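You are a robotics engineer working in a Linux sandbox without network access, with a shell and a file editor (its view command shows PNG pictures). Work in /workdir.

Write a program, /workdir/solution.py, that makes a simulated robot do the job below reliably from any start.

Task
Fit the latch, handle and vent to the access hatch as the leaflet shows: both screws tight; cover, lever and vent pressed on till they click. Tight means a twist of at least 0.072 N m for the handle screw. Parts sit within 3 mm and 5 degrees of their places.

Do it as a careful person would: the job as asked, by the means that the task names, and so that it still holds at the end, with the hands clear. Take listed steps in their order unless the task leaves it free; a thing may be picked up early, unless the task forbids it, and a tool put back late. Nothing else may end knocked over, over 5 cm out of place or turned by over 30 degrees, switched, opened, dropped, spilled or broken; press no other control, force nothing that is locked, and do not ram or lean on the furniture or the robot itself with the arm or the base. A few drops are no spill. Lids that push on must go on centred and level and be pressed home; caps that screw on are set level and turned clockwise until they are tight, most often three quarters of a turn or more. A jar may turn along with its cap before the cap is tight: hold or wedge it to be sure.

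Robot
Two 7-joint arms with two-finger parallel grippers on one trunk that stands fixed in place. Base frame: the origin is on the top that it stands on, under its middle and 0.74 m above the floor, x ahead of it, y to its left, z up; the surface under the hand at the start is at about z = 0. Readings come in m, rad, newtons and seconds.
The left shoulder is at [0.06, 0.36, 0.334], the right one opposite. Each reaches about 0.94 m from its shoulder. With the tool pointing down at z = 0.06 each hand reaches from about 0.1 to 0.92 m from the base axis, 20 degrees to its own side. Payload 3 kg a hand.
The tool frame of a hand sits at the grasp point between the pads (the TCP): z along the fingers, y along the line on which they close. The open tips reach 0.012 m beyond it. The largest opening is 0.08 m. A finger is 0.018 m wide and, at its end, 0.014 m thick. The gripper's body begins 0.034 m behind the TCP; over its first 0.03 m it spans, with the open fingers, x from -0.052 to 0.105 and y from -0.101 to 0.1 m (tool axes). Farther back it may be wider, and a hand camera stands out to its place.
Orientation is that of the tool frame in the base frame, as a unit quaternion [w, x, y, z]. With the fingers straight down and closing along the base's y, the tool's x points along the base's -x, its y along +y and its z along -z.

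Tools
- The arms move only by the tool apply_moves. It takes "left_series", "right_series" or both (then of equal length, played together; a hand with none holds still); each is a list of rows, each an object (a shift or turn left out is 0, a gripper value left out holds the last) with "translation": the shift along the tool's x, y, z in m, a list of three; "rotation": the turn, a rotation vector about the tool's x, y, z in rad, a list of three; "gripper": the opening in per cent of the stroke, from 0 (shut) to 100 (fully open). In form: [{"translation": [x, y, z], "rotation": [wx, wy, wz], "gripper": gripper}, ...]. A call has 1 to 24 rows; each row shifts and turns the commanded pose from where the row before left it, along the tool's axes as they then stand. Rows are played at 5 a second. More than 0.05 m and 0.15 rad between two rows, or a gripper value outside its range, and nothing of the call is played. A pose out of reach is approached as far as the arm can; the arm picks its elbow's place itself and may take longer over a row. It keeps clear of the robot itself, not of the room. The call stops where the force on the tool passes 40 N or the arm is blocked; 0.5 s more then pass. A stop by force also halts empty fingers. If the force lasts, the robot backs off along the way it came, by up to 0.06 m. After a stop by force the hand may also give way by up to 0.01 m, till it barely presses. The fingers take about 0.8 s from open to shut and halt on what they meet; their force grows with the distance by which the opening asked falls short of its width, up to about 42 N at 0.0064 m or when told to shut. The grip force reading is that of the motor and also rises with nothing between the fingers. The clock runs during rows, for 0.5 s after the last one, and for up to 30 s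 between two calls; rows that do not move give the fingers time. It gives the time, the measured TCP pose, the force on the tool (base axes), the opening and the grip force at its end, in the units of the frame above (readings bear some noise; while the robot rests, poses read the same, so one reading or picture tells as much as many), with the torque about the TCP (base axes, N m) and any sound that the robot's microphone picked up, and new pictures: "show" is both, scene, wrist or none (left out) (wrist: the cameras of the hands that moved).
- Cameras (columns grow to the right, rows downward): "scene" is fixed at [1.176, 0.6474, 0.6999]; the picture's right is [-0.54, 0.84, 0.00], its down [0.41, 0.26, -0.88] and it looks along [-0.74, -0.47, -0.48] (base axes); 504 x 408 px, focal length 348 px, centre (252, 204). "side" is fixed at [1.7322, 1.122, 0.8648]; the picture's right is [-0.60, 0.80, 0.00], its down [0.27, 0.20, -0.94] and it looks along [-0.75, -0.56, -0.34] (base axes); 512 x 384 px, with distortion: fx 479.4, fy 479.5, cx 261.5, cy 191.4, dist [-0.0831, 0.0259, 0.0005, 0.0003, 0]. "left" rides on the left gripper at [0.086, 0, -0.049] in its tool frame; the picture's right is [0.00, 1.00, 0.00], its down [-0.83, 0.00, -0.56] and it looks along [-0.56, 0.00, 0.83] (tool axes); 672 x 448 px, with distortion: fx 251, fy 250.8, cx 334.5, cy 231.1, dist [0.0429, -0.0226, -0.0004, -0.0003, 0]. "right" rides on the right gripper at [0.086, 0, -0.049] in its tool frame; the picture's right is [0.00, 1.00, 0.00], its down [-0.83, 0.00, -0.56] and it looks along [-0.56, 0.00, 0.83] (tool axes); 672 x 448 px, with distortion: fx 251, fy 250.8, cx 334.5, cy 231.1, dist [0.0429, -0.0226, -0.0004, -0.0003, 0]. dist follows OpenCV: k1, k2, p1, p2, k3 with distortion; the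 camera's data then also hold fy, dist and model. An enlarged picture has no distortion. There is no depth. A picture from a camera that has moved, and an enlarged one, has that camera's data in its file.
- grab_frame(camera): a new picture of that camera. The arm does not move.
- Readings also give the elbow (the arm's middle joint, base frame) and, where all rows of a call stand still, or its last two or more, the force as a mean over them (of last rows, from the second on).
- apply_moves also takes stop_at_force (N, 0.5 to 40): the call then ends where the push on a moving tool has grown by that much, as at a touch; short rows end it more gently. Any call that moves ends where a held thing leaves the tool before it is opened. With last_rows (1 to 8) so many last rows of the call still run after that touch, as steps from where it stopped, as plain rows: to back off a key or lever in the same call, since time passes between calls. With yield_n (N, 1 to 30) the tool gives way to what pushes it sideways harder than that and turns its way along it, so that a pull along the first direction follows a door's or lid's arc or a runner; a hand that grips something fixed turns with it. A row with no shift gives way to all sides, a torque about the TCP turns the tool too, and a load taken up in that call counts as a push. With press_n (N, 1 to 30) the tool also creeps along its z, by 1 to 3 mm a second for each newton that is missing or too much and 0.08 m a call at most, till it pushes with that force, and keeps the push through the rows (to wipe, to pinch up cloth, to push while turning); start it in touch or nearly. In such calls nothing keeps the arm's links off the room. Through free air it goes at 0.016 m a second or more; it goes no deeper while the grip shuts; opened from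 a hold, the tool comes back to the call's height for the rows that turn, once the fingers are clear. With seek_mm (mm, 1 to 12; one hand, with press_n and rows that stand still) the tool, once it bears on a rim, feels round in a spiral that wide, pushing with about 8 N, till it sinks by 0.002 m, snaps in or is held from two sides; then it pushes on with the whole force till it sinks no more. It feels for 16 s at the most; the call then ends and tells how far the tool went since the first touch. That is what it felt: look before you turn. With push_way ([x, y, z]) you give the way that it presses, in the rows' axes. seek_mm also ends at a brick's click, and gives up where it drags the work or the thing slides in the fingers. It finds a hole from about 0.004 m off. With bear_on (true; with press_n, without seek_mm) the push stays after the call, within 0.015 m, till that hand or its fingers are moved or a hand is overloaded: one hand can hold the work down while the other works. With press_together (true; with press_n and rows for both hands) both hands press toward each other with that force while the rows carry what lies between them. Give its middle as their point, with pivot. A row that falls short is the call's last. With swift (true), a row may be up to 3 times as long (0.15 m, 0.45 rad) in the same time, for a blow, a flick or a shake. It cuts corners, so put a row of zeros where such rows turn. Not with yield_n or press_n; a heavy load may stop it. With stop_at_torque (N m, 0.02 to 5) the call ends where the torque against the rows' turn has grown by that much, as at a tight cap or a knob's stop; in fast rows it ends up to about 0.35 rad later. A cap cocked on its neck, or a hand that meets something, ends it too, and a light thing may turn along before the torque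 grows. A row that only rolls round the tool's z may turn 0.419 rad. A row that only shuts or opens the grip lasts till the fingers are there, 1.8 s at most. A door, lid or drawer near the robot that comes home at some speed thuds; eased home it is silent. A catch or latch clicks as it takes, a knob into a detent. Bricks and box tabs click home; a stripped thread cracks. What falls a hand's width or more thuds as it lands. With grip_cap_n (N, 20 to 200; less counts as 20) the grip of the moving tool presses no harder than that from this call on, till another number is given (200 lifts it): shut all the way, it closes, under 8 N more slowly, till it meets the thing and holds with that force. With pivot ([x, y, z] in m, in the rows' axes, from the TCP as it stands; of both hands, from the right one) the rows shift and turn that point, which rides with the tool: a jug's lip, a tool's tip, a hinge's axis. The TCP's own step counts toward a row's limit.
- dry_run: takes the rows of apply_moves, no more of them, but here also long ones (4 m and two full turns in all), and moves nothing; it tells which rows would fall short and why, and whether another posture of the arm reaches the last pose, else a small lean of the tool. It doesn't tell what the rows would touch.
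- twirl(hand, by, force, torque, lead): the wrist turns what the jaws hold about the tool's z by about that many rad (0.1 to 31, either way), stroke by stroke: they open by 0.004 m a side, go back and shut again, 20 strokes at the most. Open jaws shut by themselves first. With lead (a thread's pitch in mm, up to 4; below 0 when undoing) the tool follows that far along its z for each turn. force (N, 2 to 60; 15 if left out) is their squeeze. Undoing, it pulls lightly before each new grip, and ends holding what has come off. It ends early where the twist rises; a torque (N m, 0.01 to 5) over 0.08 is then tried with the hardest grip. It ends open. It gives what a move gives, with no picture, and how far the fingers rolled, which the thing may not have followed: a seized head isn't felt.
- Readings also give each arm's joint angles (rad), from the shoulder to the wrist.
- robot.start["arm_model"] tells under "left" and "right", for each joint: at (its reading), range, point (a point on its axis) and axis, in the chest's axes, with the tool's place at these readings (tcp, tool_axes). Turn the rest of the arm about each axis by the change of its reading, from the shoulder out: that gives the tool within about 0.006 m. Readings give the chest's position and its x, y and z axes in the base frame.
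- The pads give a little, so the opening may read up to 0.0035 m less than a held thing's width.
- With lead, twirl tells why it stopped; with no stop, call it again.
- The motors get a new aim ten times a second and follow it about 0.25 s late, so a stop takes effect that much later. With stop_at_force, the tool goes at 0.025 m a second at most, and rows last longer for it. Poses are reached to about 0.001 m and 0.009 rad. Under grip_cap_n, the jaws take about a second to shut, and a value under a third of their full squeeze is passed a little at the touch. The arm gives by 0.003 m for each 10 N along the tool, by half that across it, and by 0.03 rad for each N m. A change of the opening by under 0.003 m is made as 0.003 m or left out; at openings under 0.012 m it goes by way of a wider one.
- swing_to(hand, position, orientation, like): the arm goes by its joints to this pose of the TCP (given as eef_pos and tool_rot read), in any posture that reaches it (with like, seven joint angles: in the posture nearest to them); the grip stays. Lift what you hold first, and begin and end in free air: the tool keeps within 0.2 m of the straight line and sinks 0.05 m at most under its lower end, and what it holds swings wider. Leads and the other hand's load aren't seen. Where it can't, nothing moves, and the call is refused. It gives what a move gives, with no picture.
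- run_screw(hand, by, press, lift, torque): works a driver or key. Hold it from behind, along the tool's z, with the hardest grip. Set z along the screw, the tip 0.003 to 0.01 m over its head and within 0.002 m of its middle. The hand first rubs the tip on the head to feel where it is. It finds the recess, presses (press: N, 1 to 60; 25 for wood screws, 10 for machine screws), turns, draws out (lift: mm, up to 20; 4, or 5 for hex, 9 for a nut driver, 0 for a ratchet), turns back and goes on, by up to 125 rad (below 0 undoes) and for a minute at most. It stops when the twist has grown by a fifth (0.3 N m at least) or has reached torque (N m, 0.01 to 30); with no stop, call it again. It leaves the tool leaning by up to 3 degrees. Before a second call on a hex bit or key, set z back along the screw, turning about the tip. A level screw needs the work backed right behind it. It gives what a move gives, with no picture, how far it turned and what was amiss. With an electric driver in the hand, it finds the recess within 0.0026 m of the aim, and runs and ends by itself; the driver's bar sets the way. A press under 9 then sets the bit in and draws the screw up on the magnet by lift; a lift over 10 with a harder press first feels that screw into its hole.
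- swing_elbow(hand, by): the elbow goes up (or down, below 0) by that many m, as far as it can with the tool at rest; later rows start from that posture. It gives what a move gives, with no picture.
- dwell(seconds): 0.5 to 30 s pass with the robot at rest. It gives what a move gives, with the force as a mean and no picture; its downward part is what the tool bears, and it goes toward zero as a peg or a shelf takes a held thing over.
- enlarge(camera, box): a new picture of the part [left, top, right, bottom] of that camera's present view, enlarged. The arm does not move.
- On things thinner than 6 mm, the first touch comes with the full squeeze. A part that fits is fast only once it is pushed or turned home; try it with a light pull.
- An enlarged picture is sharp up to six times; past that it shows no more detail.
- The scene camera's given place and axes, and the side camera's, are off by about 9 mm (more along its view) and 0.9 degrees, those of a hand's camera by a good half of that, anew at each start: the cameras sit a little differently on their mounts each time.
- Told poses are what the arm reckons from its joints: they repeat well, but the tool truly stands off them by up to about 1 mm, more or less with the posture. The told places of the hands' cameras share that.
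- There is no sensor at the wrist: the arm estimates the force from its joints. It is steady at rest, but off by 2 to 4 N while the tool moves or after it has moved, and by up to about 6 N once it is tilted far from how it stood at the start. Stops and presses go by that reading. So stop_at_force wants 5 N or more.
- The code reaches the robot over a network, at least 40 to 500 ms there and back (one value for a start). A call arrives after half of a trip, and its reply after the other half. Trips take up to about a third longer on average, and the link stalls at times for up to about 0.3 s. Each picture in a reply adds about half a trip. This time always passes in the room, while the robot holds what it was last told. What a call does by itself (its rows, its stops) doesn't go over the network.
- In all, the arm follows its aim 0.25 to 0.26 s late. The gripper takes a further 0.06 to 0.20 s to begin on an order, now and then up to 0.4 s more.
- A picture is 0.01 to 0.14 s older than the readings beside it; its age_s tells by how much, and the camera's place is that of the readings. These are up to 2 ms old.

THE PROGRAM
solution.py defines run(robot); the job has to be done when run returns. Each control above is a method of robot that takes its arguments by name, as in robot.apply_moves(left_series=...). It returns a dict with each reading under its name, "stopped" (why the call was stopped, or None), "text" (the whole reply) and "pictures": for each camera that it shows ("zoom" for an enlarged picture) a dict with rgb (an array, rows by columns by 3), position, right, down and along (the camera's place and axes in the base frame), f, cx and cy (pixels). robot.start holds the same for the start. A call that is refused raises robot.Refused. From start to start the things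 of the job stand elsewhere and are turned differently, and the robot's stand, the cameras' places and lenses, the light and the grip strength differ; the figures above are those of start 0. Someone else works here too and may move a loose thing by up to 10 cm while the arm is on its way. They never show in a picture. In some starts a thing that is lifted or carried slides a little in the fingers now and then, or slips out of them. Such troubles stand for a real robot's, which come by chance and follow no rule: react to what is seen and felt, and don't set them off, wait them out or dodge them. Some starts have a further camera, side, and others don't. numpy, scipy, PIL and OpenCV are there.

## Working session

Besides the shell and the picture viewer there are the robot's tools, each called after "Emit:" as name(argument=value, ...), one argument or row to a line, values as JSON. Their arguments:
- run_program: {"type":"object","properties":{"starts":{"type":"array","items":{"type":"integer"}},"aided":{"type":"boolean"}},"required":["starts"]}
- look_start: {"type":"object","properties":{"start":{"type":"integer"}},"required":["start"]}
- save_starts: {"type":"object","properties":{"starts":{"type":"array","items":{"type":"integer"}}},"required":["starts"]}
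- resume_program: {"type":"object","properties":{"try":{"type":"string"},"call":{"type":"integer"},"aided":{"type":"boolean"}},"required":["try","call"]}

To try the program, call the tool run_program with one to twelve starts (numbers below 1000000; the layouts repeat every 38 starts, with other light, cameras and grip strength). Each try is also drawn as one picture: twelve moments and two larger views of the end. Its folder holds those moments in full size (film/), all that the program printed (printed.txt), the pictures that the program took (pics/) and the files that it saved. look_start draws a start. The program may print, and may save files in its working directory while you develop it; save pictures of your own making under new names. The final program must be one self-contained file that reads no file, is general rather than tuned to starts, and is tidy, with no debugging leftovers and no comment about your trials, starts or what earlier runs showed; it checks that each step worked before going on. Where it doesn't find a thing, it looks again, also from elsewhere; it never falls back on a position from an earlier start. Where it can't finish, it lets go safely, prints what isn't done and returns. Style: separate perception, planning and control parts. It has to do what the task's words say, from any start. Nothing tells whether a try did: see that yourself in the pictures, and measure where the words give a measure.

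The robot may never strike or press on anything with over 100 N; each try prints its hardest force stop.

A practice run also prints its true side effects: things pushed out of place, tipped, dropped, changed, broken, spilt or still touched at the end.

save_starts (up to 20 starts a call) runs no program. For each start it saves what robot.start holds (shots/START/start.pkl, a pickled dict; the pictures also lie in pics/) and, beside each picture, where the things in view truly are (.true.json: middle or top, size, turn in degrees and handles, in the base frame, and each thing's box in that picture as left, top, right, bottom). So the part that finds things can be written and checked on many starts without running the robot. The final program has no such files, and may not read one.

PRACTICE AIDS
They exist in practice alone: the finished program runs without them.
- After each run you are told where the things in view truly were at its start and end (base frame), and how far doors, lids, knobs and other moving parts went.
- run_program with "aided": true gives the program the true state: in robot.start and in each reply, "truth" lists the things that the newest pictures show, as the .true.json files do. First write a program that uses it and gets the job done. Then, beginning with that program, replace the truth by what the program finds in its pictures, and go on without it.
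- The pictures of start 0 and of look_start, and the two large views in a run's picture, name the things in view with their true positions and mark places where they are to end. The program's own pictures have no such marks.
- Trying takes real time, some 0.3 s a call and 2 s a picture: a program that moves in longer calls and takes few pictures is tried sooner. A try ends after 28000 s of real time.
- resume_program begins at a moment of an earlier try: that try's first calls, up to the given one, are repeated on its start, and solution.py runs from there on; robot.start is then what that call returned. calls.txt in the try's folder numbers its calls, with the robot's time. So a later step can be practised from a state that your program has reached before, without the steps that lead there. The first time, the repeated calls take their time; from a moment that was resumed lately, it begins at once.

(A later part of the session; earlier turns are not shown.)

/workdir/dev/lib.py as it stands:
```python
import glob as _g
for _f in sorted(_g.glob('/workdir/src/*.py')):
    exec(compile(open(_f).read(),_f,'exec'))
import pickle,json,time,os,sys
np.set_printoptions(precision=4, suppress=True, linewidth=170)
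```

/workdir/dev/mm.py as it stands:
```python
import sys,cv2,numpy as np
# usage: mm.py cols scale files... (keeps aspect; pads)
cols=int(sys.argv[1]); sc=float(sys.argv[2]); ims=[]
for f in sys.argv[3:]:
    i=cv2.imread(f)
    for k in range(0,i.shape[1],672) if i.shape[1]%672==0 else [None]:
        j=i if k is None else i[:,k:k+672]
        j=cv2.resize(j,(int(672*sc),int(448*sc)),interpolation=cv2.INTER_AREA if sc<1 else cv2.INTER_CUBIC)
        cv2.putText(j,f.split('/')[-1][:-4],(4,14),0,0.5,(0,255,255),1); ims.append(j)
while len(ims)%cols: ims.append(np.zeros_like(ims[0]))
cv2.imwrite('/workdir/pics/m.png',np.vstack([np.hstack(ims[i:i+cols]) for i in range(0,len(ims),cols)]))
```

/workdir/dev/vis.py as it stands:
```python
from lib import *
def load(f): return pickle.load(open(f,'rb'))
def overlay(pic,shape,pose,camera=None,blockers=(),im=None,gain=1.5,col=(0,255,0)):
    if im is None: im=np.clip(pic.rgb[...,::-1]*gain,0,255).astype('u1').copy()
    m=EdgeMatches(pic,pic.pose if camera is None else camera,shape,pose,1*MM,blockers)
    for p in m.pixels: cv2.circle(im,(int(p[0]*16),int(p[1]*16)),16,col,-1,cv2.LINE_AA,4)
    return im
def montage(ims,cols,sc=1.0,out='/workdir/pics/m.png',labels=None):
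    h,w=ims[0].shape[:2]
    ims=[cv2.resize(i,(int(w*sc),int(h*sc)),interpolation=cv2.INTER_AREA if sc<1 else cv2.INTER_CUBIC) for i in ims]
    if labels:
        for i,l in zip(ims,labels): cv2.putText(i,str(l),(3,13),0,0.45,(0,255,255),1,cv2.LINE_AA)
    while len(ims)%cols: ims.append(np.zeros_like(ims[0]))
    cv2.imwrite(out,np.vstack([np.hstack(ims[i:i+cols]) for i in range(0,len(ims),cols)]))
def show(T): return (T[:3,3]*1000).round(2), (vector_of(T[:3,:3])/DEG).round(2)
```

```bash
cd /workdir/src; cat c_search.py; cat ../dev/o1 ../dev/o2 | cut -c1-300 | tail -n +1
```

```text
# ======================================================================================
# Perception: searching the bench
# ======================================================================================

def edge_pixels(picture):
    """The pixels on edges, with a second pixel further along the edge, and how plain each edge is."""
    across, down = (cv2.Sobel(picture.tones, cv2.CV_32F, *order, scale=1 / 8) for order in ((1, 0), (0, 1)))
    xx, yy, xy = np.sum(across * across, 2), np.sum(down * down, 2), np.sum(across * down, 2)
    strength = np.sqrt((xx + yy) / 2 + np.hypot((xx - yy) / 2, xy))
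    rows, columns = np.nonzero(strength > 0.014)
    angles = np.arctan2(2 * xy[rows, columns], (xx - yy)[rows, columns]) / 2
    pixels, normals = np.column_stack([columns, rows]), np.column_stack([np.cos(angles), np.sin(angles)])
    peak = strength[rows, columns]
    keep = (peak >= sample(strength, pixels + normals)) & (peak > sample(strength, pixels - normals))
    keep &= picture.shows(pixels)
    return pixels[keep], (pixels + normals[:, ::-1] * (-1, 1))[keep], (peak ** 2 / (peak ** 2 + 0.045 ** 2))[keep]


def unexplained_edges(picture, known):
    """The picture's edge pixels without those that belong to the known shapes at their poses."""
    pixels, further, belief = picture.edges
    drawn = np.zeros((*picture.size[::-1], 2), np.float32)
    for shape, pose in known:
        points, tangents, _, _ = visible_edges(shape, apply(inverse(pose), place_of(picture.pose)))
        (starts, depth), (ends, _) = (picture.project(apply(pose, points + side * shape.spacing * tangents))
                                      for side in (-0.6, 0.6))
        for i in np.nonzero(picture.shows(starts, -20))[0]:
            cv2.line(drawn, starts[i].round().astype(int), ends[i].round().astype(int),
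                     unit(ends[i] - starts[i]).tolist(), max(3, round(2.5 * MM * picture.focal / depth[i])))
    keep = np.abs(np.sum(drawn[pixels[:, 1], pixels[:, 0]] * (further - pixels), 1)) < 0.95
    return pixels[keep], further[keep], belief[keep]


def outline_of(solid):
    shape = Shape()
    shape.solids = [solid]
    return shape.corners()


class EdgeMap:
    """The edges of several pictures laid onto level planes over a patch, sorted by their direction.

    Edges at a plane's height fall together in all pictures. The patch is given in the origin's axes.
    """

    DIRECTIONS = 8
    LAYER = 4 * MM

    def __init__(self, pictures, origin, patch, cell, known=()):
        self.pictures, self.origin, self.cell = pictures, origin, cell
        self.known = [solid for shape, pose in known for solid in shape.placed(pose)]
        self.edges = [unexplained_edges(picture, known) for picture in pictures]
        self.low = np.array(patch[0], float)
        self.size = np.ceil((patch[1] - self.low) / cell).astype(int) + 1
        self.grid = np.stack(np.meshgrid(*(np.arange(n) for n in self.size)), -1) * cell + self.low
        self.layers = {}

    def cells(self, picture, directions, height):
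        """Where rays from the camera meet the plane."""
        eye = apply(inverse(self.origin), place_of(picture.pose))
        ways = directions @ self.origin[:3, :3]
        return (eye[:2] + ways[:, :2] * (height - eye[2]) / np.minimum(ways[:, 2:], -0.05) - self.low) / self.cell

    def seen(self, picture, height):
        """Which cells of the plane a picture shows."""
        def paint(directions, value):
            hull = cv2.convexHull(self.cells(picture, directions, height).astype(np.float32))
            cv2.fillConvexPoly(mask, np.round(hull * 8).astype(np.int32), value, shift=3)

        mask = np.zeros(self.size[::-1], np.uint8)
        paint(picture.ray(np.array([(0, 0), (1, 0), (1, 1), (0, 1)]) * (picture.size - 9) + 4), 1)
        for solid in [*self.known, *picture.in_the_way]:
            corners = outline_of(solid)
            if corners[:, 2].max() > height + 1 * MM:
                corners[:, 2] = np.maximum(corners[:, 2], height)
                paint(unit(corners - place_of(picture.pose)), 0)
        return cv2.erode(mask, np.ones((3, 3), np.uint8))

    def layer(self, index):
        if index not in self.layers:
            height = index * self.LAYER
            total = np.zeros((*self.size[::-1], self.DIRECTIONS), np.float32)
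            count = np.zeros(self.size[::-1], np.float32)
            for picture, (pixels, further, belief) in zip(self.pictures, self.edges):
                mask = self.seen(picture, height)
                x, y, w, h = cv2.boundingRect(mask)
                if w * h:
                    at, to = (self.cells(picture, picture.ray(p), height) - (x, y) for p in (pixels, further))
                    keep = np.all((at > 0) & (at < (w - 1, h - 1)), 1)
                    angles = np.arctan2(*(to - at)[keep].T[::-1]) * self.DIRECTIONS / math.pi
                    columns, rows = np.round(at[keep]).astype(int).T
                    found = np.zeros((h, w, self.DIRECTIONS), np.float32)
                    for near in (np.floor(angles), np.floor(angles) + 1):
                        np.maximum.at(found, (rows, columns, near.astype(int) % self.DIRECTIONS),
                                      (belief[keep] * np.minimum(2 - 2 * np.abs(angles - near), 1)).astype(np.float32))
                    found = 0.3 * found + 0.7 * cv2.dilate(found, np.ones((3, 3), np.uint8))
                    total[y:y + h, x:x + w] += found * mask[y:y + h, x:x + w, None]
                    count += mask
            mean = total / (count[..., None] + 0.4)
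            clutter = cv2.blur(mean.mean(2), (9, 9))
            self.layers[index] = np.ascontiguousarray((mean - clutter[..., None]).transpose(2, 0, 1))
        return self.layers[index]

    def scores(self, points, tangents, weights):
        """How well edge points match the map, for each cell that their origin may lie over."""
        scores = np.zeros(self.size[::-1], np.float32)
        directions = np.round(np.arctan2(tangents[:, 1], tangents[:, 0]) * self.DIRECTIONS / math.pi).astype(int)
        steps = np.round(points / (self.cell, self.cell, self.LAYER)).astype(int)
        w, h = self.size
        for (x, y, z), direction, weight in zip(steps, directions % self.DIRECTIONS, weights / weights.sum()):
            into = scores[max(-y, 0):h - max(y, 0), max(-x, 0):w - max(x, 0)]
            cv2.scaleAdd(self.layer(z)[direction, max(y, 0):h + min(y, 0), max(x, 0):w + min(x, 0)], weight, into, into)
        return scores

    def search(self, shape, pose, yaws, allowed, count=1, most=48):
        """The best places of a shape that lies like the pose over the origin, turned by any of the yaws."""
        points, tangents, _, weights = visible_edges(shape, apply(inverse(pose), (0.01, 0.02, 3)))
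        chosen = np.unique(np.linspace(0, len(points) - 1, most).round().astype(int))
        points, tangents, weights = apply(pose, points[chosen]), tangents[chosen] @ pose[:3, :3].T, weights[chosen]
        best, best_yaw = np.full(self.size[::-1], -1, np.float32), np.zeros(self.size[::-1], np.float32)
        for yaw in yaws:
            rotation = rotations(EZ, yaw)
            scores = self.scores(points @ rotation.T, tangents @ rotation.T, weights)
            best_yaw[scores > best] = yaw
            np.maximum(best, scores, out=best)
        return self.peaks(best, best_yaw, pose, allowed, count)

    def peaks(self, best, best_yaw, pose, allowed, count):
        best, found = np.where(allowed, best, np.float32(-1)), []
        for _ in range(count):
            _, score, _, cell = cv2.minMaxLoc(best)
            x, y = self.low + np.array(cell) * self.cell
            found.append((score, self.origin @ flat(x, y, 0, best_yaw[cell[::-1]]) @ pose))
            cv2.circle(best, cell, round(14 * MM / self.cell), -1, -1)
        return found

    def spots(self, height):
        """How much each cell of a plane stands out from its surroundings, in all pictures that show it."""
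        total, count = np.zeros((2, *self.size[::-1]), np.float32)
        width = 2 * round(13 * MM / self.cell) + 1
        for picture in self.pictures:
            mask = self.seen(picture, height)
            x, y, w, h = cv2.boundingRect(mask)
            if w * h:
                points = np.dstack([self.grid[y:y + h, x:x + w], np.full((h, w), height)])
                tones = sample(picture.tones, picture.project(apply(self.origin, points))[0])
                levels = np.clip((tones - (2, -1, -1)) * (70, 110, 110), 0, 255)
                step = (levels - cv2.medianBlur(levels.astype(np.uint8), width)) / (70, 110, 110)
                contrast = np.clip(-step[..., 1] / 0.3, 0, 0.75) + np.clip(np.abs(step[..., 0]) / 0.9, 0, 0.6)
                total[y:y + h, x:x + w] += np.minimum(contrast, 1) * mask[y:y + h, x:x + w]
                count += mask
        return total / (count + 0.3)

    def search_screws(self, level, allowed, count):
        """The best places of spots that look like a screw lying at that level."""
        spots = cv2.GaussianBlur(self.spots(level + 3 * MM), (0, 0), 0.6 * MM / self.cell)
        lying = SCREW.lying(SCREW.ups[0], 0, 0, 0, level)
        axis = unit(lying[:3, 2] * (1, 1, 0))
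        basis = np.array([axis, np.cross(EZ, axis)]) * MM

        def mean_at(rotation, places):
            steps = np.round(np.array(places) @ basis @ rotation.T / self.cell).astype(int) + margin
            return sum(padded[y:y + self.size[1], x:x + self.size[0]] for x, y, _ in steps) / len(places)

        margin = round(22 * MM / self.cell)
        padded = np.pad(spots, margin)
        best, best_yaw = np.full((2, *self.size[::-1]), -1, np.float32)
        for yaw in np.arange(36) * 10 * DEG:
            rotation = rotations(EZ, yaw)
            inner = [mean_at(rotation, [(x + dx, 0) for dx in (-2.5, 0, 2.5)]) for x in (-8.5, 0, 8)]
            head = mean_at(rotation, [(10.5, -3.2), (10.5, 3.2)]) - mean_at(rotation, [(-10.5, -3.6), (-10.5, 3.6)])
            ends = [mean_at(rotation, [(side * x, y) for x in (17, 19) for y in (-1, 1)]) for side in (-1, 1)]
            sides = [mean_at(rotation, [(x, side * 7.5) for x in (-11, -6, -1, 4)]) for side in (-1, 1)]
            scores = (0.5 * np.min(inner, 0) + 0.5 * np.mean(inner, 0) + 0.2 * head
                      - 0.7 * np.max(ends, 0) - 0.35 * sum(sides))
            best_yaw[scores > best] = yaw
            np.maximum(best, scores, out=best)
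        return self.peaks(best, best_yaw, lying, allowed, count)


def yellow_places(picture):
    """Where the yellow blobs of a picture would be if they were the driver's grip, with their sizes."""
    tones, eye = picture.tones, place_of(picture.pose)
    yellow = ((tones[..., 1] - np.median(tones[..., 1]) > 0.75) & (tones[..., 2] > 0.3)).astype(np.uint8)
    _, _, boxes, centres = cv2.connectedComponentsWithStats(cv2.morphologyEx(yellow, cv2.MORPH_CLOSE, np.ones((5, 5))))
    for area, ray in zip(boxes[1:, cv2.CC_STAT_AREA], picture.ray(centres[1:])):
        distance = (0.17 - eye[2]) / min(ray[2], -0.2)
        size = area * (distance / picture.focal) ** 2 * (ray @ picture.pose[:3, 2]) ** 3
        if area > 40 and 600 * MM ** 2 < size < 8000 * MM ** 2:
            yield area, eye + ray * distance


def find_bench(picture, near):
    """The score and the pose of the holders, with the driver near a place."""
    edges = EdgeMap([picture], shift(near[0], near[1]), np.array([[-0.5, -0.5], [0.5, 0.5]]), 4 * MM)
    return edges.search(LANDMARKS, np.eye(4), np.arange(180) * 2 * DEG, np.linalg.norm(edges.grid, axis=-1) < 0.07,
                        most=150)[0]


def refine_bench(pictures, bench, known):
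    edges = EdgeMap(pictures, bench, np.array([[-0.12, -0.1], [0.16, 0.28]]), 2 * MM, known)
    _, pose = edges.search(HOLDERS, np.eye(4), np.arange(-6, 6, 0.7) * DEG, np.linalg.norm(edges.grid, axis=-1) < 0.05,
                           most=200)[0]
    return Fit(pictures, HOLDERS, pose, spread(3, 3, 0, 0, 0, 1), 3 * MM, edges.known)


MOUNT_SPREAD = spread(4, 4, 9, 0.5, 0.5, 0.5)


def find_hatch(pictures, bench, patch, known):
    """The best fit of the hatch, for a camera whose mount may still be off."""
    edges = EdgeMap(pictures, bench, patch, 4 * MM, known)
    _, pose = edges.search(HATCH.shape, np.eye(4), np.arange(180) * 2 * DEG, True, most=120)[0]
    return max((Fit(pictures, HATCH.shape, pose @ turn(EZ, half), spread(8, 8, 0, 0, 0, 3), reach, edges.known,
                    mount_spread=MOUNT_SPREAD) for half in (0, math.pi) for reach in (16 * MM, 30 * MM)),
               key=lambda fit: fit.score)


def fit_mount(far, near, mount, hatch, blockers):
    """Sets the mount that the pictures share so that all of them agree on the hatch. Gives the last fit."""
    best, random = (None, None), np.random.default_rng(1)
    for attempt in range(8):
        mount[:] = mount if attempt == 0 else twisted(np.eye(4), random.normal(0, MOUNT_SPREAD * (attempt > 1)))
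        pose = hatch
        for pictures, reach in ((far, 25), (far, 10), (far + near, 6), (far + near, 2)):
            fit = Fit(pictures, HATCH.shape, pose, spread(5, 5, 0, 0, 0, 2), reach * MM, blockers,
                      mount_spread=MOUNT_SPREAD)
            mount[:], pose = mount @ fit.mount_change, fit.pose
        if best[0] is None or fit.score > best[0].score:
            best = fit, mount.copy()
        if fit.score > 0.82:
            break
    mount[:] = best[1]
    return best[0]


def best_fit(pictures, shape, poses, pose_spread, reach, blockers, restarts=0, pivot=None, worth="merit"):
    """The best fit from any of the poses, tried again so many times from near the first or the best one."""
    def fit_from(pose, reach, start=0):
        points = apply(pose, shape.corners())
        showing = [picture for picture in pictures if picture.shows(picture.project(points)[0]).mean() > 0.25]
        return Fit(showing or pictures, shape, pose, pose_spread, reach, blockers, pivot, start=start)

    worth, random = operator.attrgetter(worth), np.random.default_rng(1)
    best = max((fit_from(pose, reach) for pose in poses), key=worth)
    for attempt in range(restarts):
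        aside = random.normal(0, 0.6 * pose_spread) * (attempt > 1)
        if attempt % 2:
            best = max(best, fit_from(poses[0], reach / 2, aside), key=worth)
        else:
            best = max(best, fit_from(best.first_pose, reach / (1 + attempt % 4), best.state[:6] + aside), key=worth)
    return best


def fit_held_screw(picture, poses, closing, blockers):
    """Finds the head of a pinched screw first, and then how far the shank has swung about it."""
    def pivot_of(pose):
        top = apply(pose, SCREW_TOP)
        return frame(top, axes_from(top - place_of(picture.pose), closing))

    def best_of(twists, poses, reach):
        starts = [twisted(pivot_of(pose), twist) @ pose for pose in poses for twist in twists]
        return best_fit([picture], SCREW.shape, starts, spread(1, 0.7, 0.2, 4, 8, 4), reach, blockers, 0,
                        pivot_of(poses[0]), "evidence")

    fit = best_of([(x * MM, y * MM, 0, 0, 0, 0) for x in np.arange(-3, 3.1, 0.75) for y in (-0.6, 0, 0.6)], poses, 1.2 * MM)
    swung = best_of([(0, 0, 0, 0, pitch * DEG, 0) for pitch in range(-48, 49, 6)], [fit.pose], 1.2 * MM)
    return swung if swung.evidence > fit.evidence + 1 else fit


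def fits_at_seat(kind, pictures, home, guess, blockers):
    """The believable fits of a part that was left at its seat, where it should be at home."""
    least = 0.5
    if kind is SCREW:
        upright = [shift(z=out * MM) for out in range(0, 15, 2)]
        tipped = [shift(z=-5 * MM) @ turn(bearing(around * DEG, 90 * DEG), 11 * DEG) @ shift(z=(5 + out) * MM)
                  for around in range(0, 360, 60) for out in (5, 8.5, 12)]
        fits = [best_fit(pictures, kind.shape, [home @ start for start in starts], spread(0.7, 0.7, 1, 4, 4, 0), 1.5 * MM,
                         blockers, 0, frame(place_of(home))) for starts in (upright, tipped)]
        fits[1].merit -= 0.05
        # An empty hole looks much like a head, so the screw has to fit better than the hole does.
        least = max(0.55, best_fit(pictures, SCREW_HOLE, [home], spread(0.5, 0.5, 0.2, 0, 0, 0), 1 * MM, blockers).merit)
    else:
        fits = [best_fit(pictures, kind.shape, [home, guess], SEATED_SPREAD, 3 * MM, blockers, 2)]
    if max(fit.merit for fit in fits) < 0.7:
        fits.append(best_fit(pictures, kind.shape, [guess, home], COCKED_SPREAD, 5 * MM, blockers, 8))
        fits[-1].merit -= 0.05
    return [fit for fit in fits if fit.merit > least]


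def attitudes(kind, thorough):
    """The ways a part may lie: its upward side, how high it is propped up, and whether it rests flat."""
    if kind is LEVER:
        rolled = [rotations(EX, roll * DEG) @ rotations(EY, pitch * DEG) @ EZ
                  for pitch in (0, -13, 13) for roll in (0, 65, 90, 115, 180, -65, -90, -115)]
        return ([(up, 0, False) for up in rolled] + [(up, 12 * MM, False) for up in rolled[:8]]
                + [(up, sunk * MM, False) for up in rolled[::8] for sunk in (-14, -28)])
    found = [(up, 0, True) for up in kind.ups[:None if thorough else 1]]
    if thorough and kind is not SCREW:
        arounds = [0] if kind.is_round else np.arange(0, 360 / kind.turns, 45) * DEG
        found += [(bearing(around, slant * DEG), 0, False) for around in arounds for slant in (15, 30, 50, 75, 130, 155)]
    return found


def search_part(kind, pictures, bench, patch, known, levels, thorough):
    """Fits of the part at the likeliest places in a patch of the bench, the best first.

    Each level is a height and a test of the places at which a part can lie at that height.
    """
    cell = 1 * MM if kind is SCREW else np.clip(kind.radius / 18, 1.5 * MM, 3 * MM)
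    edges, found = EdgeMap(pictures, bench, patch, cell, known), []
    places = apply(bench, np.dstack([edges.grid, np.zeros(edges.size[::-1])]))
    for height, can_lie in levels:
        allowed = np.array([can_lie(row) for row in places])
        if kind is SCREW:
            found += [(score, pose, True) for score, pose in edges.search_screws(height, allowed, 4)]
            continue
        for up, raised, is_flat in attitudes(kind, thorough):
            period = 2 * math.pi / (kind.turns if abs(up[2]) == 1 else 1)
            yaws = [0] if kind.is_round and abs(up[2]) == 1 else np.arange(0, period, 1.6 * cell / kind.radius)
            found += [(score, pose, is_flat) for score, pose in edges.search(
                kind.shape, kind.lying(up, 0, 0, 0, height + raised), yaws, allowed, 2 if is_flat else 1)]
    fits = []
    for score, pose, is_flat in sorted(found, key=lambda item: -item[0])[:12]:
        if score > (0.35 if kind is SCREW else 0.2):
            fit = best_fit(pictures, kind.shape, [pose], LYING_SPREAD if is_flat else PROPPED_SPREAD,
                           (3 if is_flat else 8) * MM, edges.known)
            fit.is_flat, fit.merit = is_flat, fit.merit + (score - 0.6 if kind is SCREW else 0.03 * is_flat)
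            fits.append(fit)
    return sorted(fits, key=lambda fit: -fit.merit)


LYING_SPREAD = spread(2, 2, 0.2, 0.3, 0.3, 4)
PROPPED_SPREAD = spread(5, 5, 5, 14, 14, 7)
STANDING_SPREAD = spread(2, 2, 0.5, 2, 2, 8)
DROOPING_SPREAD = spread(1, 1, 1.5, 2, 2, 3)
GLANCE_SPREAD = spread(1, 1, 0.7, 0, 0, 3)
SEATED_SPREAD = spread(1.5, 1.5, 3, 2, 2, 2)
COCKED_SPREAD = spread(2.5, 2.5, 4, 7, 7, 3)
NUDGED_SPREAD = spread(2, 2, 1, 5, 3, 8)
SLID_SPREAD = spread(5, 0.5, 5, 3, 12, 3)
HELD_SPREAD = collections.defaultdict(lambda: spread(1, 0.3, 0.7, 0.5, 1, 1), {
    LEVER: spread(1, 0.4, 1, 2, 2, 2), SPINDLE: spread(1, 0.3, 0.7, 1, 2, 2)})


def resting_like(world, kind, pose):
    """The poses near the given one in which a part rests flat on the bench or on the hatch."""
    middle, up = apply(pose, kind.middle), pose[2, :3]
    spin = turn(EZ, math.atan2(up[1], up[0]) if kind.is_round and abs(up[2]) < 0.7 else 0)
    pose = pose @ spin
    up = max(kind.ups[:1] if kind is SCREW else kind.ups, key=lambda up: up @ pose[2, :3])
    plain = kind.lying(up, *middle[:2], 0, HATCH_TOP if apply(pose, kind.corners)[:, 2].min() > 0.04 else 0)
    yaw = yaw_of(pose @ inverse(plain))
    turns = (0, 15, -15, 180) if kind is SCREW else (0,)
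    return [frame(middle) @ turn(EZ, yaw + angle * DEG) @ frame(-middle) @ plain for angle in turns]
21 spi:45/45 c11 (fir:1/1) fir:46/38 (sec:1/1) sec:46/38 (lev:15/15) <45/45> lev:0/0 40s
3 park latch [520, 15] HATCH [ 45. 120.] 15 spi:45/45 c11 way:first screw HATCH [  0. -30.] 0 (fir:1/1) fir:46/38 way:second screw [no way 1] FAIL second screw **LIFT (sec:14/14) sec:46/38 (lev:37/52) <30/60> lev:0/0 56s
20 park latch [520, 75] park first screw [535, 225] HATCH [ 0. 90.] 0 spi:23/22 c6 ros:31/30 (fir:0/0) fir:46/38 (sec:0/0) sec:46/38 way:lever [no way 17] FAIL lever **LIFT (lev:25/23) <45/45> lev:0/0 33s
22 spi:23/23 c6 way:first screw [no way 2] FAIL first screw **LIFT (fir:16/16) fir:46/38 (sec:7/7) sec:46/38 way:lever [no way 0] FAIL lever **LIFT (lev:7/7) <38/52> lev:7/7 42s
15 park latch [520, 45] HATCH [-30.  90.] 30 spi:22/22 c5 ros:44/45 (fir:22/22) fir:46/37 way:second screw [no way 17] FAIL second screw **LIFT way:second screw [no way 17] FAIL second screw **SWAP right (sec:7/7) sec:46/37 c6 **SWAP left (lev:1/0) <45/45> lev:0/0 66s
```

```bash
cd /workdir/dev; cat h.py; cat t51.py | head -40; cat rig.py; grep -n "spindle" ../runs/034_start130/log.txt | head -70 | cut -c1-200
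```

```text
# dev harness: counting proxy, checkpoints, truth conversion
from vis import *
class Proxy:
    def __init__(s,robot,n0=0,verbose=False):
        s._r=robot; s.start=robot.start; s.Refused=robot.Refused; s.n=n0; s.truth={}; s.verbose=verbose; s.last=robot.start; s.note(robot.start)
    def note(s,r):
        for t in r.get('truth') or []:
            k=t['name']
            if k=='handle screw': continue
            s.truth[k]=t
        sc=[t for t in r.get('truth') or [] if t['name']=='handle screw']
        if sc: s.truth['screws']=sc
    def __getattr__(s,name):
        if name.startswith('_'): raise AttributeError(name)
        f=getattr(s._r,name)
        def call(**k):
            try: r=f(**k)
            except s.Refused as e:
                h=k.get('hand','left'); print('REFUSED',name,{a:np.round(b,3).tolist() if not isinstance(b,str) and a[-6:]!='series' else '' for a,b in k.items()},'from',s.last.get(h+'_joint angles'),s.last.get(h+'_eef_pos'),e); raise
            s.n+=1; s.note(r)
            with open('log.pkl','ab') as o: pickle.dump((s.n,name,k,{a:b for a,b in r.items() if a!='pictures'}),o)
            if 't' in r: s.last=r
            if s.verbose and name not in('enlarge',): print('   #',s.n,name,r.get('t'),r.get('stopped') or '',extra(r))
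            return r
        return call
import re
def extra(r):
    L=[l for l in r['text'].split('\n') if not re.match(r'(t:|left_|right_|left joints|right joints|chest|head|truth|stopped)',l.strip()) and l.strip()]
    return ' | '.join(L)[:400]
NAMES=dict(hatch='access hatch',latch='tubular latch',spindle='square spindle',cassette='spring cassette',plate='inner rose plate',cover='rose cover',lever='lever handle',vent='round vent',driver='electric cross screwdriver')
def tpose(n,t):
    c=t['centre']; y=t['yaw']*DEG
    if n=='hatch': return flat(c[0],c[1],0,y+np.pi)@shift(y=.0045)
    if n=='latch': return flat(c[0],c[1],0,y+np.pi)@shift(y=-.026)
    if n=='spindle': return flat(*c,y)
    if n=='lever': return flat(c[0],c[1],c[2]-.022,y+np.pi/2)@shift(x=-.051)
    if n=='driver': return flat(c[0],c[1],.006,y+np.pi)
    return flat(c[0],c[1],0,y)
def tline(t): return f"{t['name']}: {[round(x*1000) for x in t['centre']]} yaw {t['yaw']} tilt {t['tilt']} z {t['foot_top_z']}" if 'centre' in t and 'yaw' in t else str(t)[:200]
def keep(tag,pic):
    os.makedirs('my',exist_ok=True); pickle.dump(pic,open(f'my/{tag}.pkl','wb'))
    cv2.imwrite(f'my/{tag}.png',np.clip(pic.rgb[...,::-1]*1.4,0,255).astype('u1'))
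def checkpoint(tag,robot,state):
    os.makedirs('my',exist_ok=True)
    class P(pickle.Pickler):
        def persistent_id(s,o):
            if o is robot: return 'robot'
            if isinstance(o,Kind): return 'K'+o.name
            if isinstance(o,Seat): return 'S%d'%[x is o for x in SEATS].index(True)
    P(open(f'my/ck_{tag}.pkl','wb')).dump((robot.n,robot.truth,state)); print(' ck',tag,'call',robot.n)
def restore(path,robot):
    import lib
    class U(pickle.Unpickler):
        def persistent_load(s,p): return robot if p=='robot' else SEATS[int(p[1:])] if p[0]=='S' else getattr(lib,p[1:].upper())
    n,tr,state=U(open(path,'rb')).load(); robot.n=n; robot.truth.update(tr); return state
import json,glob
def zooms(d,m=None):
    out=[]
    for f in sorted(glob.glob(d+'/pics/*_zoom.json')):
        p=Picture(dict(json.load(open(f)),rgb=cv2.imread(f[:-4]+'png')[...,::-1]),m); p.name=os.path.basename(f)[:3]; out.append(p)
    return out
def job_at(d,k):
    class R: start=load('/workdir/shots/%d/start.pkl'%(int(d.split('start')[1])%38)); Refused=Exception
    return restore(d+f'/my/ck_{k}.pkl',Proxy(R))[0]
def zooms_by_call(d,job):
    calls=[int(l.split()[0]) for l in open(d+'/calls.txt') if 'enlarge' in l and l.split()[0].isdigit()]
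    F=sorted(glob.glob(d+'/pics/*_zoom.json'),key=lambda f:int(os.path.basename(f).split('_')[0]))
    off=np.median(getattr(job.hand,'camera_shifts',[np.zeros(3)]),0)
    class D(dict):
        def __missing__(s,c):
            f=F[calls.index(c)]; j=json.load(open(f)); j['position']=j['position']-off
            s[c]=Picture(dict(j,rgb=cv2.imread(f[:-4]+'png')[...,::-1]),job.hand.mount); return s[c]
    return D()
from h import *
import glob,re
for d in sorted(glob.glob('/workdir/runs/03[1-9]*')):
  step=None; seen=set()
  calls=[int(l.split()[0]) for l in open(d+'/calls.txt') if 'enlarge' in l and l.split()[0].isdigit()]
  for l in open(d+'/log.txt'):
    m=re.match(r'STEP (\d+)',l)
    if m: step=int(m[1])
    m=re.match(r'\s+#(\d+) t\d+ \d+ inspect screw',l)
    if m and step in (5,6) and m[1] not in seen:
        seen.add(m[1]); n=int(m[1])
        try: job=job_at(d,step)
        except Exception as e: print(d,'ERR',e); continue
        w=job.world; Z=zooms_by_call(d,job); pics=[Z[c] for c in [c for c in calls if c<=n][-2:]]
        part=w.parts[step-1]; part.pose=home=w.hatch.pose@part.seat.home
        try: job.sight.refit_hatch(pics,place_of(home),w.parts[3])
        except Trouble as e: print(d,n,e); continue
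        home=part.pose; t0=time.time()
        fits=fits_at_seat(SCREW,pics,home,moved(home,EZ*.01),w.solids([part]))
        print(d[-11:],n,part.name[:3],' | '.join('m%.2f aside %.1f out %.1f tilt %.0f'%(f.merit,*np.array(misfit(w,part,f.pose))/(MM,MM,DEG)) for f in fits),'%.1fs'%(time.time()-t0),flush=True)
# dev harness around the real job: logging, overlays, checkpoints
import lib
from h import *
STATE=dict(k=0,robot=None)
def f1(v): return '['+' '.join('%.1f'%x for x in v)+']'
def dshow(T): a,b=show(T); return f1(a)+f1(b)
import builtins
def both(*a,**k):
    with open('log.txt','a') as o: builtins.print(*a,file=o)
    if a[0].startswith(('Trouble','GAVE','END','Not done','Done')): builtins.print(*(str(x)[:110].replace('Trouble while trying to ','T ') for x in a))
import h
lib.print=h.print=print=both
def log(*a): print('  #%d t%.0f'%(STATE['robot'].n,STATE['robot'].last['t']),*a)
_bf=lib.best_fit
def bf(pictures,shape,poses,sp,reach,blockers,restarts=0,pivot=None,worth="merit"):
    f=_bf(pictures,shape,poses,sp,reach,blockers,restarts,pivot,worth); fr=sys._getframe(1); who=fr.f_code.co_name
    if who=='match': who=fr.f_back.f_code.co_name
    if who=='best_of': who='measure_load'
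    if who=='fits_at_seat': who='inspect'
    if who!='search_part':
        name=[k.name for k in vars(lib).values() if isinstance(k,Kind) and k.shape is shape]; name=name[0] if name else 'hole' if shape is SCREW_HOLE else 'plate'; STATE['k']+=1
        mid=apply(poses[0],shape.corners().mean(0)); P=frame(mid,pivot[:3,:3] if who=='measure_load' else None)
        log(f"{STATE['k']} {who} {name} s{f.score:.2f} sh{f.share:.2f} d",dshow(inverse(P)@f.pose@inverse(poses[0])@P))
        os.makedirs('my',exist_ok=True); ps=f.pictures[-2:]
        cv2.imwrite(f"my/{STATE['k']:03d}_{who}_{name}.jpg",np.hstack([overlay(p,shape,f.pose,f.camera(f.pictures.index(p)),blockers,gain=1.3) for p in ps]))
    return f
lib.best_fit=bf
def wrap_method(cls,name,before=None,after=None):
    f=getattr(cls,name)
    def g(self,*a,**k):
        if before: before(self,*a,**k)
        r=f(self,*a,**k)
        if after: after(self,r,*a,**k)
        return r
    setattr(cls,name,g)
lean=lambda T:np.arccos(min(1,-T[2,2]))/DEG
wrap_method(Handling,'take',lambda s,t,r:log('TAKE',t.name,'lean %.0f'%lean(r.tool),'open %.0f'%(r.opening/MM),'nudged'*r.is_nudged,'tcp',f1(place_of(inverse(r.held))/MM)),lambda s,_,t,r:log('gap %.1f'%(s.hand.opening/MM)))
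wrap_method(Handling,'let_go',lambda s,*a:log('LETGO',s.held.name,'lean %.0f'%lean(s.hand.pose),'F',f1(s.hand.force),'at',dshow(inverse(s.world.hatch.pose)@s.hand.pose@s.hand.load[1])))
wrap_method(Handling,'drag_hatch',lambda s,g:log('DRAG',dshow(inverse(s.world.bench)@s.world.hatch.pose),'->',dshow(inverse(s.world.bench)@g)))
wrap_method(Handling,'make_way',lambda s,p,at_seat:log('MAKEWAY',p.name,at_seat))
wrap_method(Handling,'rest',lambda s:log('REST',s.hand.side,s.held and s.held.name))
wrap_method(Sight,'calibrate',None,lambda s,*a:log('CALIB',s.hand.side,dshow(s.hand.mount)))
wrap_method(Handling,'park',lambda s,p,k:log('PARK',p.name))
wrap_method(Sight,'survey',None,lambda s,_:log('SURVEY',s.hand.side,'mount',dshow(s.hand.mount),'missing',[p.name for p in s.world.parts if p.pose is None]))
def rd(s,r,reply):
    if STATE['robot'] is None: return
    e=' | '.join(l for l in extra(reply).split(' | ') if l and not l.startswith(('stopped','the call','Enlarged','stops so far'))) if 'text' in reply else ''
    if reply.get('stopped') or e and reply is not s.robot.start: log('REPLY',(reply.get('stopped') or '').replace('stopped in ','').replace('the force on the tool changed by as much','touch')[:60],e[:330],'z %.1f'%(s.pose[2,3]/MM),'F',f1(s.force))
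wrap_method(Hand,'read',None,rd)
import traceback
def traced(f):
    def g(*a,**k):
        try: return f(*a,**k)
        except Trouble: raise
        except Exception as e:
            if 'Refused' not in type(e).__name__: print('Trouble BUG',traceback.format_exc()[-100:]); print('TRACE',traceback.format_exc())
            raise
    return g
for nm in ('get_ready','fit','tighten_screws','recover','withdraw'): setattr(Job,nm,traced(getattr(Job,nm)))
_si=lib.Slid.__init__
def si(s,*a): log('SLID',*a); _si(s,*a)
lib.Slid.__init__=si
def go(robot,ck=None,upto=None,patch=None):
    robot=Proxy(robot); t0=time.time()
    if ck: job,first,STATE['k']=restore(ck,robot)
    else: job,first=Job(robot),0
    STATE['robot']=robot
    if patch: patch(job)
    for i,(name,step) in list(enumerate(job.steps()))[first:upto]:
        print('STEP',i,name,'real %.0f'%(time.time()-t0))
        if not job.insist(name,step): print('GAVE UP',name); break
        checkpoint(str(i+1),robot,(job,i+1,STATE['k']))
    job.insist('get clear',job.withdraw)
    print('END real %.0f'%(time.time()-t0),'calls',robot.n,'t',robot.last['t'])
    return job
25:STEP 2 fit the spindle real 311
26:  #95 t188 14 confirm spindle s0.76 sh0.78 d [0.1 0.3 0.3][-0.1 -0.1 3.8]
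27:  #95 t188 TAKE spindle lean 7 open 16  tcp [0.0 0.4 30.0]
28:  #97 t192 15 glance spindle s0.85 sh0.82 d [1.0 1.0 1.2][-0.0 0.0 -2.3]
30:Trouble while trying to fit the spindle: the spindle slipped out of the fingers.
32:  #112 t219 17 confirm spindle s0.83 sh0.80 d [-1.8 -0.9 -0.5][0.1 -0.3 7.4]
33:  #112 t219 TAKE spindle lean 22 open 16  tcp [0.0 1.1 29.8]
34:  #114 t223 18 glance spindle s0.86 sh0.82 d [0.7 1.7 0.5][0.0 0.0 -0.9]
35:  #119 t232 19 measure_load spindle s0.83 sh0.75 d [1.0 0.0 0.5][-0.3 1.1 0.3]
37:  #121 t234 20 measure_load spindle s0.73 sh0.74 d [-1.1 -0.0 0.4][-0.0 -1.9 0.1]
39:  #124 t236 22 measure_load spindle s0.73 sh0.75 d [0.0 0.0 -0.2][0.1 0.1 0.0]
43:  #131 t245 24 measure_load spindle s0.76 sh0.75 d [0.1 -0.1 0.1][0.2 -0.4 -0.4]
47:  #138 t254 26 measure_load spindle s0.75 sh0.75 d [0.9 -0.2 -0.5][0.4 1.6 -0.6]
51:  #145 t261 28 measure_load spindle s0.73 sh0.75 d [-0.8 -0.1 0.6][0.2 -1.5 -0.5]
55:  #152 t268 30 measure_load spindle s0.78 sh0.74 d [-0.4 -0.1 0.1][0.4 -0.4 -0.1]
59:  #159 t275 32 measure_load spindle s0.73 sh0.72 d [-0.1 -0.1 0.1][0.2 0.4 -0.2]
63:  #166 t282 34 measure_load spindle s0.74 sh0.71 d [-0.6 -0.1 0.5][0.1 -1.1 -0.1]
67:  #173 t289 36 measure_load spindle s0.74 sh0.73 d [0.1 0.1 0.3][-0.3 0.6 0.0]
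71:  #180 t296 38 measure_load spindle s0.73 sh0.72 d [-0.4 -0.1 0.6][0.1 -0.5 -0.5]
75:  #187 t303 40 measure_load spindle s0.75 sh0.74 d [-0.6 0.3 0.1][-0.5 -1.0 0.9]
79:Trouble while trying to fit the spindle: the spindle does not go into its seat.
83:  #204 t327 LETGO spindle lean 0 F [0.8 0.4 1.1] at [-40.2 -41.8 101.7][18.1 -9.5 -58.8]
84:  #211 t337 43 confirm spindle s0.37 sh1.00 d [-3.7 -2.0 0.2][1.1 3.4 12.6]
85:  #221 t353 44 confirm spindle s0.86 sh1.00 d [-0.4 -0.4 -0.1][-0.1 -0.0 0.2]
86:  #221 t353 TAKE spindle lean 7 open 16  tcp [9.9 -0.0 -28.3]
87:  #223 t364 45 glance spindle s0.85 sh1.00 d [0.1 -0.2 0.1][0.0 0.0 -0.1]
88:  #228 t371 46 measure_load spindle s0.96 sh0.82 d [-0.4 -0.2 0.3][0.2 1.0 0.1]
90:  #230 t374 47 measure_load spindle s0.96 sh0.82 d [0.1 0.1 -0.1][-0.1 0.3 -0.1]
91:  #232 t377 LETGO spindle lean 7 F [-0.7 -0.5 1.7] at [44.6 50.4 59.9][-23.1 -87.4 -23.8]
92:  #239 t387 48 confirm spindle s0.83 sh1.00 d [0.3 -0.1 -0.2][0.0 -0.3 0.0]
93:  #239 t387 TAKE spindle lean 0 open 16  tcp [10.0 -0.0 27.0]
94:  #241 t399 49 glance spindle s0.86 sh1.00 d [0.1 0.3 -0.7][0.0 0.0 -0.0]
95:  #246 t406 50 measure_load spindle s0.97 sh0.84 d [0.0 -0.1 -0.1][0.1 0.5 0.1]
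97:  #248 t408 51 measure_load spindle s0.97 sh0.84 d [-0.0 0.0 0.0][-0.1 0.0 -0.0]
98:  #250 t412 LETGO spindle lean 0 F [-0.7 -0.1 0.5] at [44.9 50.1 60.4][-23.6 -87.8 -23.2]
99:  #257 t421 52 confirm spindle s0.86 sh1.00 d [0.0 0.1 -0.1][-0.1 -0.4 -0.4]
100:  #257 t421 TAKE spindle lean 0 open 16  tcp [9.7 0.0 0.0]
101:  #259 t433 53 glance spindle s0.85 sh1.00 d [0.0 0.6 -0.5][0.0 0.0 0.1]
102:  #264 t441 54 measure_load spindle s0.95 sh0.58 d [0.8 -0.1 -0.0][0.0 -0.3 -0.0]
104:  #266 t442 55 measure_load spindle s0.96 sh0.58 d [0.1 -0.0 -0.1][0.0 0.1 0.0]
105:  #268 t446 LETGO spindle lean 0 F [0.1 0.7 0.8] at [45.7 49.8 59.7][-23.6 -87.7 -23.1]
106:  #275 t455 56 confirm spindle s0.84 sh1.00 d [0.0 0.1 -0.1][-0.1 -0.2 -0.0]
107:  #275 t455 TAKE spindle lean 0 open 16  tcp [9.7 0.0 0.0]
108:  #277 t467 57 glance spindle s0.86 sh1.00 d [-0.3 0.4 -0.5][0.0 0.0 0.1]
109:  #282 t474 58 measure_load spindle s0.96 sh0.57 d [0.3 -0.2 -0.2][0.2 -0.1 0.1]
111:  #284 t476 59 measure_load spindle s0.96 sh0.57 d [0.3 0.0 -0.3][0.0 0.5 0.1]
112:  #286 t480 LETGO spindle lean 0 F [0.2 0.5 0.4] at [45.2 50.3 60.4][-0.0 -90.4 0.2]
113:  #293 t489 60 confirm spindle s0.85 sh1.00 d [0.1 0.4 -0.1][-0.2 0.1 0.2]
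114:  #293 t489 TAKE spindle lean 0 open 16  tcp [9.7 -0.0 -0.0]
115:  #295 t501 61 glance spindle s0.75 sh1.00 d [-0.4 0.3 -0.6][0.0 0.0 0.1]
116:  #300 t508 62 measure_load spindle s0.96 sh0.59 d [1.2 -0.1 -0.3][0.2 0.3 -0.1]
118:  #302 t510 63 measure_load spindle s0.95 sh0.58 d [-0.0 -0.0 0.1][0.1 -0.3 0.1]
119:  #304 t514 LETGO spindle lean 0 F [-0.1 0.3 0.3] at [44.6 50.3 59.8][-23.4 -87.5 -23.5]
120:  #311 t523 64 confirm spindle s0.85 sh1.00 d [0.4 -0.0 -0.1][-0.2 0.1 0.0]
121:  #311 t523 TAKE spindle lean 0 open 16  tcp [9.7 0.0 0.0]
122:  #313 t535 65 glance spindle s0.86 sh1.00 d [-0.3 0.5 -0.6][0.0 0.0 -0.0]
123:  #318 t542 66 measure_load spindle s0.97 sh0.57 d [0.8 -0.1 0.0][0.4 -0.3 0.1]
125:  #320 t544 67 measure_load spindle s0.95 sh0.59 d [0.3 0.0 -0.3][0.1 0.5 -0.0]
126:  #322 t548 LETGO spindle lean 0 F [0.3 0.4 0.6] at [45.1 50.1 60.6][0.5 -90.6 -0.2]
127:  #329 t557 68 confirm spindle s0.86 sh1.00 d [0.2 0.3 -0.1][-0.2 0.2 -0.0]
128:  #329 t557 TAKE spindle lean 0 open 16  tcp [9.7 -0.0 -0.0]
129:  #331 t570 69 glance spindle s0.79 sh1.00 d [-0.3 -0.1 -0.5][0.0 0.0 0.2]
130:  #336 t577 70 measure_load spindle s0.96 sh0.57 d [0.2 -0.1 -0.6][0.1 0.4 0.0]
132:  #338 t579 71 measure_load spindle s0.96 sh0.57 d [-0.1 -0.0 0.2][0.0 -0.3 0.0]
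133:  #340 t583 LETGO spindle lean 0 F [-1.3 -1.0 0.3] at [44.9 50.3 59.7][-23.3 -87.5 -23.5]
134:  #347 t592 72 confirm spindle s0.85 sh1.00 d [0.2 -0.0 -0.1][-0.2 0.1 0.1]
135:  #347 t592 TAKE spindle lean 0 open 16  tcp [9.7 -0.0 -0.0]
136:  #349 t604 73 glance spindle s0.88 sh1.00 d [-0.2 0.6 -0.5][0.0 0.0 -0.0]
137:  #354 t611 74 measure_load spindle s0.96 sh0.57 d [0.5 -0.2 -0.4][-0.1 -0.1 0.1]
139:  #356 t613 75 measure_load spindle s0.96 sh0.57 d [0.3 0.0 -0.3][-0.2 0.4 0.0]
```

```bash
cd /workdir/dev; ls ../runs/034_start130/my | head -30 | tr '\n' ' '; python3 mm.py 2 0.7 ../runs/034_start130/my/019* ../runs/034_start130/my/020* ../runs/034_start130/my/022* ../runs/034_start130/my/046*; cat ../src/c_perception.py | sed -n 95,246p
```

```text
001_confirm_latch.jpg 002_glance_latch.jpg 003_measure_load_latch.jpg 004_measure_load_latch.jpg 005_confirm_latch.jpg 006_glance_latch.jpg 007_measure_load_latch.jpg 008_measure_load_latch.jpg 009_refit_hatch_hatch.jpg 010_measure_load_latch.jpg 011_refit_hatch_hatch.jpg 012_refit_hatch_hatch.jpg 013_inspect_latch.jpg 014_confirm_spindle.jpg 015_glance_spindle.jpg 016_locate_hatch_hatch.jpg 017_confirm_spindle.jpg 018_glance_spindle.jpg 019_measure_load_spindle.jpg 020_measure_load_spindle.jpg 021_refit_hatch_hatch.jpg 022_measure_load_spindle.jpg 023_refit_hatch_hatch.jpg 024_measure_load_spindle.jpg 025_refit_hatch_hatch.jpg 026_measure_load_spindle.jpg 027_refit_hatch_hatch.jpg 028_measure_load_spindle.jpg 029_refit_hatch_hatch.jpg 030_measure_load_spindle.jpg     points, tangents, first, second, darker, radius, weights = shape.columns()
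    sight = unit(eye - points)
    facing_first, facing_second = np.sum(sight * first, 1), np.sum(sight * second, 1)
    outline = facing_first * facing_second < 0
    across = unit(np.cross(tangents, sight))
    across *= np.sign(np.sum(across * (first + second), 1))[:, None]
    points = points + radius[:, None] * np.where(outline[:, None], across, unit(first + second))
    crease = np.select([radius < 1.1 * MM, radius < 2.2 * MM], [1.0, 0.3], 0.0)
    weights = weights * np.where(outline, 1.0, crease * (facing_first > 0.12) * (facing_second > 0))
    weights = weights * np.linalg.norm(np.cross(tangents, sight), axis=1)
    keep = weights > 0.05
    keep[keep] = ~hidden(points[keep], eye, shape.solids)
    return points[keep], tangents[keep], darker[keep], weights[keep]


class EdgeMatches:
    """For each edge point of a shape that a picture shows, the picture's edges near it."""

    FAINT = 0.022

    def __init__(self, picture, camera, shape, pose, reach, blockers):
        eye = camera[:3, 3]
        points, tangents, darker, weights = visible_edges(shape, apply(inverse(pose), eye))
        points, tangents, darker = apply(pose, points), tangents @ pose[:3, :3].T, darker @ pose[:3, :3].T
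        pixels, depth = picture.project(points, camera)
        keep = picture.shows(pixels)
        keep[keep] = ~hidden(points[keep], eye, blockers, -0.5 * MM)
        keep[keep] = ~hidden(points[keep], eye, picture.in_the_way, 0.8 * MM)
        self.share = weights[keep].sum() / max(weights.sum(), 1e-9)
        self.points, self.weights, self.pixels = points[keep], weights[keep], pixels[keep]
        self.scale = picture.focal / (np.median(depth[keep]) if keep.any() else 1.0)
        along = unit(picture.project(self.points + tangents[keep] * 1e-4, camera)[0] - self.pixels)
        self.normals = along[:, ::-1] * (-1, 1)
        toward_dark = picture.project(self.points + darker[keep] * 1e-4, camera)[0] - self.pixels
        polarity = np.sign(np.sum(toward_dark * self.normals, 1)) * np.any(darker[keep] != 0, 1)
        axial = -np.sum(self.normals * (self.pixels - picture.centre), 1) / picture.focal
        self.slopes = np.column_stack([self.normals, axial]) @ camera[:3, :3].T * (picture.focal / depth[keep])[:, None]
        self.find_edges(picture, along, polarity, max(reach * self.scale, 3.0),
                        np.clip(shape.spacing * self.scale / 4, 0.7, 3.0))

    def find_edges(self, picture, along, polarity, reach, width):
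        steps = np.arange(-math.ceil(reach) - 2, math.ceil(reach) + 3, dtype=float)
        lines = self.pixels[:, None] + steps[:, None] * self.normals[:, None]
        profile = sum(sample(picture.tones, lines + side * width * along[:, None]) for side in (-1, 0, 1)) / 3
        slope = (profile[:, 2:] - profile[:, :-2]) / 2
        strength = np.linalg.norm(slope, axis=2)
        strength[slope[:, :, 0] * polarity[:, None] > 0] = 0
        before, peak, after = strength[:, :-2], strength[:, 1:-1], strength[:, 2:]
        is_peak = (peak > before) & (peak >= after) & picture.shows(lines[:, 2:-2], 1)
        self.offsets = steps[2:-2] + np.where(is_peak, (before - after) / np.minimum(
            2 * (before + after - 2 * peak), -1e-9), 0)
        self.strength = np.where(is_peak, peak, 0)
        self.belief = self.strength ** 2 / (self.strength ** 2 + self.FAINT ** 2)

    def pull(self, expected, blur):
        """Where each point's edge most likely lies, and how sure that is."""
        near = self.belief * np.exp(-0.5 * ((self.offsets - expected[:, None]) / blur) ** 2)
        votes = near * np.sqrt(self.strength) + 1e-12
        best = near.max(1)
        return np.sum(votes * self.offsets, 1) / votes.sum(1), best / (best + 0.15)

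    def support(self, blur):
        """The weighted count of the points that have an edge at their place, and of all points."""
        best = np.max(self.belief * np.exp(-0.5 * (self.offsets / blur) ** 2), 1)
        return float(best @ self.weights), float(self.weights.sum())


def twist_slopes(matches, pivot):
    """How the matches' pixels move with a shift and a turn about the pivot, in the pivot's axes."""
    axes = pivot[:3, :3]
    return np.hstack([matches.slopes @ axes, np.cross(matches.points - pivot[:3, 3], matches.slopes) @ axes])


def twisted(pivot, twist):
    """The motion that a twist about the pivot stands for."""
    return pivot @ frame(twist[:3], rotation_of(twist[3:])) @ inverse(pivot)


def spread(x, y, z, roll, pitch, yaw):
    """How far a pose may be off: three shifts in millimetres and three turns in degrees."""
    return np.maximum([x * MM, y * MM, z * MM, roll * DEG, pitch * DEG, yaw * DEG], 1e-6)


class Fit:
    """Refines a shape's pose on pictures, and with mount_spread also the error of the camera's mount.

    The pose moves about the pivot, as far as its spread allows. Each place from which the
    pictures were taken may be off by what the arm's readings are.
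    """

    ARM_ERROR = spread(0.4, 0.4, 0.4, 0.05, 0.05, 0.05)
    FINEST = 0.15 * MM
    # The edge points of one picture err together, so they count as no more than so many.
    INDEPENDENT = 16

    def __init__(self, pictures, shape, pose, pose_spread, reach, blockers=(), pivot=None, mount_spread=None, start=0):
        self.pictures, self.shape, self.blockers, self.first_pose = pictures, shape, blockers, pose
        self.pivot = frame(apply(pose, shape.corners().mean(0))) if pivot is None else pivot
        places = [tuple(np.round(p.told[:3, 3] / (3 * MM))) for p in pictures]
        self.stations = [sorted(set(places)).index(place) for place in places]
        count = len(set(places))
        spreads = [pose_spread, np.full(6, 1e-6) if mount_spread is None else mount_spread]
        self.stiffness = np.concatenate(spreads + [self.ARM_ERROR if count > 1 else np.full(6, 1e-6)] * count) ** -2.0
        self.state = np.zeros(len(self.stiffness))
        self.state[:6] = start
        self.information = np.diag(self.stiffness)
        while reach > 0.5 * MM:
            self.improve(reach, reach / 2.5)
            reach /= 2.5
        self.improve(0.5 * MM, 0.4 * MM)
        final = self.matches(1 * MM)
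        counts = np.array([m.support(max(1.0, 0.35 * MM * m.scale)) for m in final])
        found, self.count = counts.sum(0)
        self.score, self.evidence = found / max(self.count, 8), found - 0.5 * self.count
        self.share = max(m.share for m in final)
        self.merit = self.score * min(1.0, 0.4 + self.share)

    @property
    def pose(self):
        return rigid(twisted(self.pivot, self.state[:6]) @ self.first_pose)

    @property
    def mount_change(self):
        return twisted(np.eye(4), self.state[6:12])

    def camera(self, index):
        own = self.state[12 + 6 * self.stations[index]:][:6]
        return self.pictures[index].pose @ self.mount_change @ twisted(np.eye(4), own)

    def matches(self, reach):
        return [EdgeMatches(p, self.camera(i), self.shape, self.pose, reach, self.blockers)
                for i, p in enumerate(self.pictures)]

    def improve(self, reach, next_reach):
        matches = self.matches(reach)
        slopes = []
        for i, m in enumerate(matches):
            rows = np.zeros((len(m.points), len(self.state)))
            rows[:, :6] = twist_slopes(m, moved(self.pivot, self.pivot[:3, :3] @ self.state[:3]))
            rows[:, 6:12] = rows[:, 12 + 6 * self.stations[i]:][:, :6] = -twist_slopes(m, self.camera(i))
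            slopes.append(rows)
        step = np.zeros(len(self.state))
        for blur in np.geomspace(reach / 2, max(next_reach / 2.5, self.FINEST), 5):
            self.information, pull = np.diag(self.stiffness), -self.stiffness * self.state
            for m, rows in zip(matches, slopes):
                width = max(blur * m.scale, 1.0)
                target, sure = m.pull(rows @ step, width)
                weights = sure * m.weights * min(1.0, self.INDEPENDENT / max(m.weights.sum(), 1)) / (0.6 * width) ** 2
                self.information += rows.T @ (rows * weights[:, None])
                pull += rows.T @ (weights * target)
            step = np.linalg.solve(self.information, pull)
        self.state += step
```

View /workdir/dev/pics/m.png

```text
The path /workdir/dev/pics/m.png does not exist. Please provide a valid path.
```

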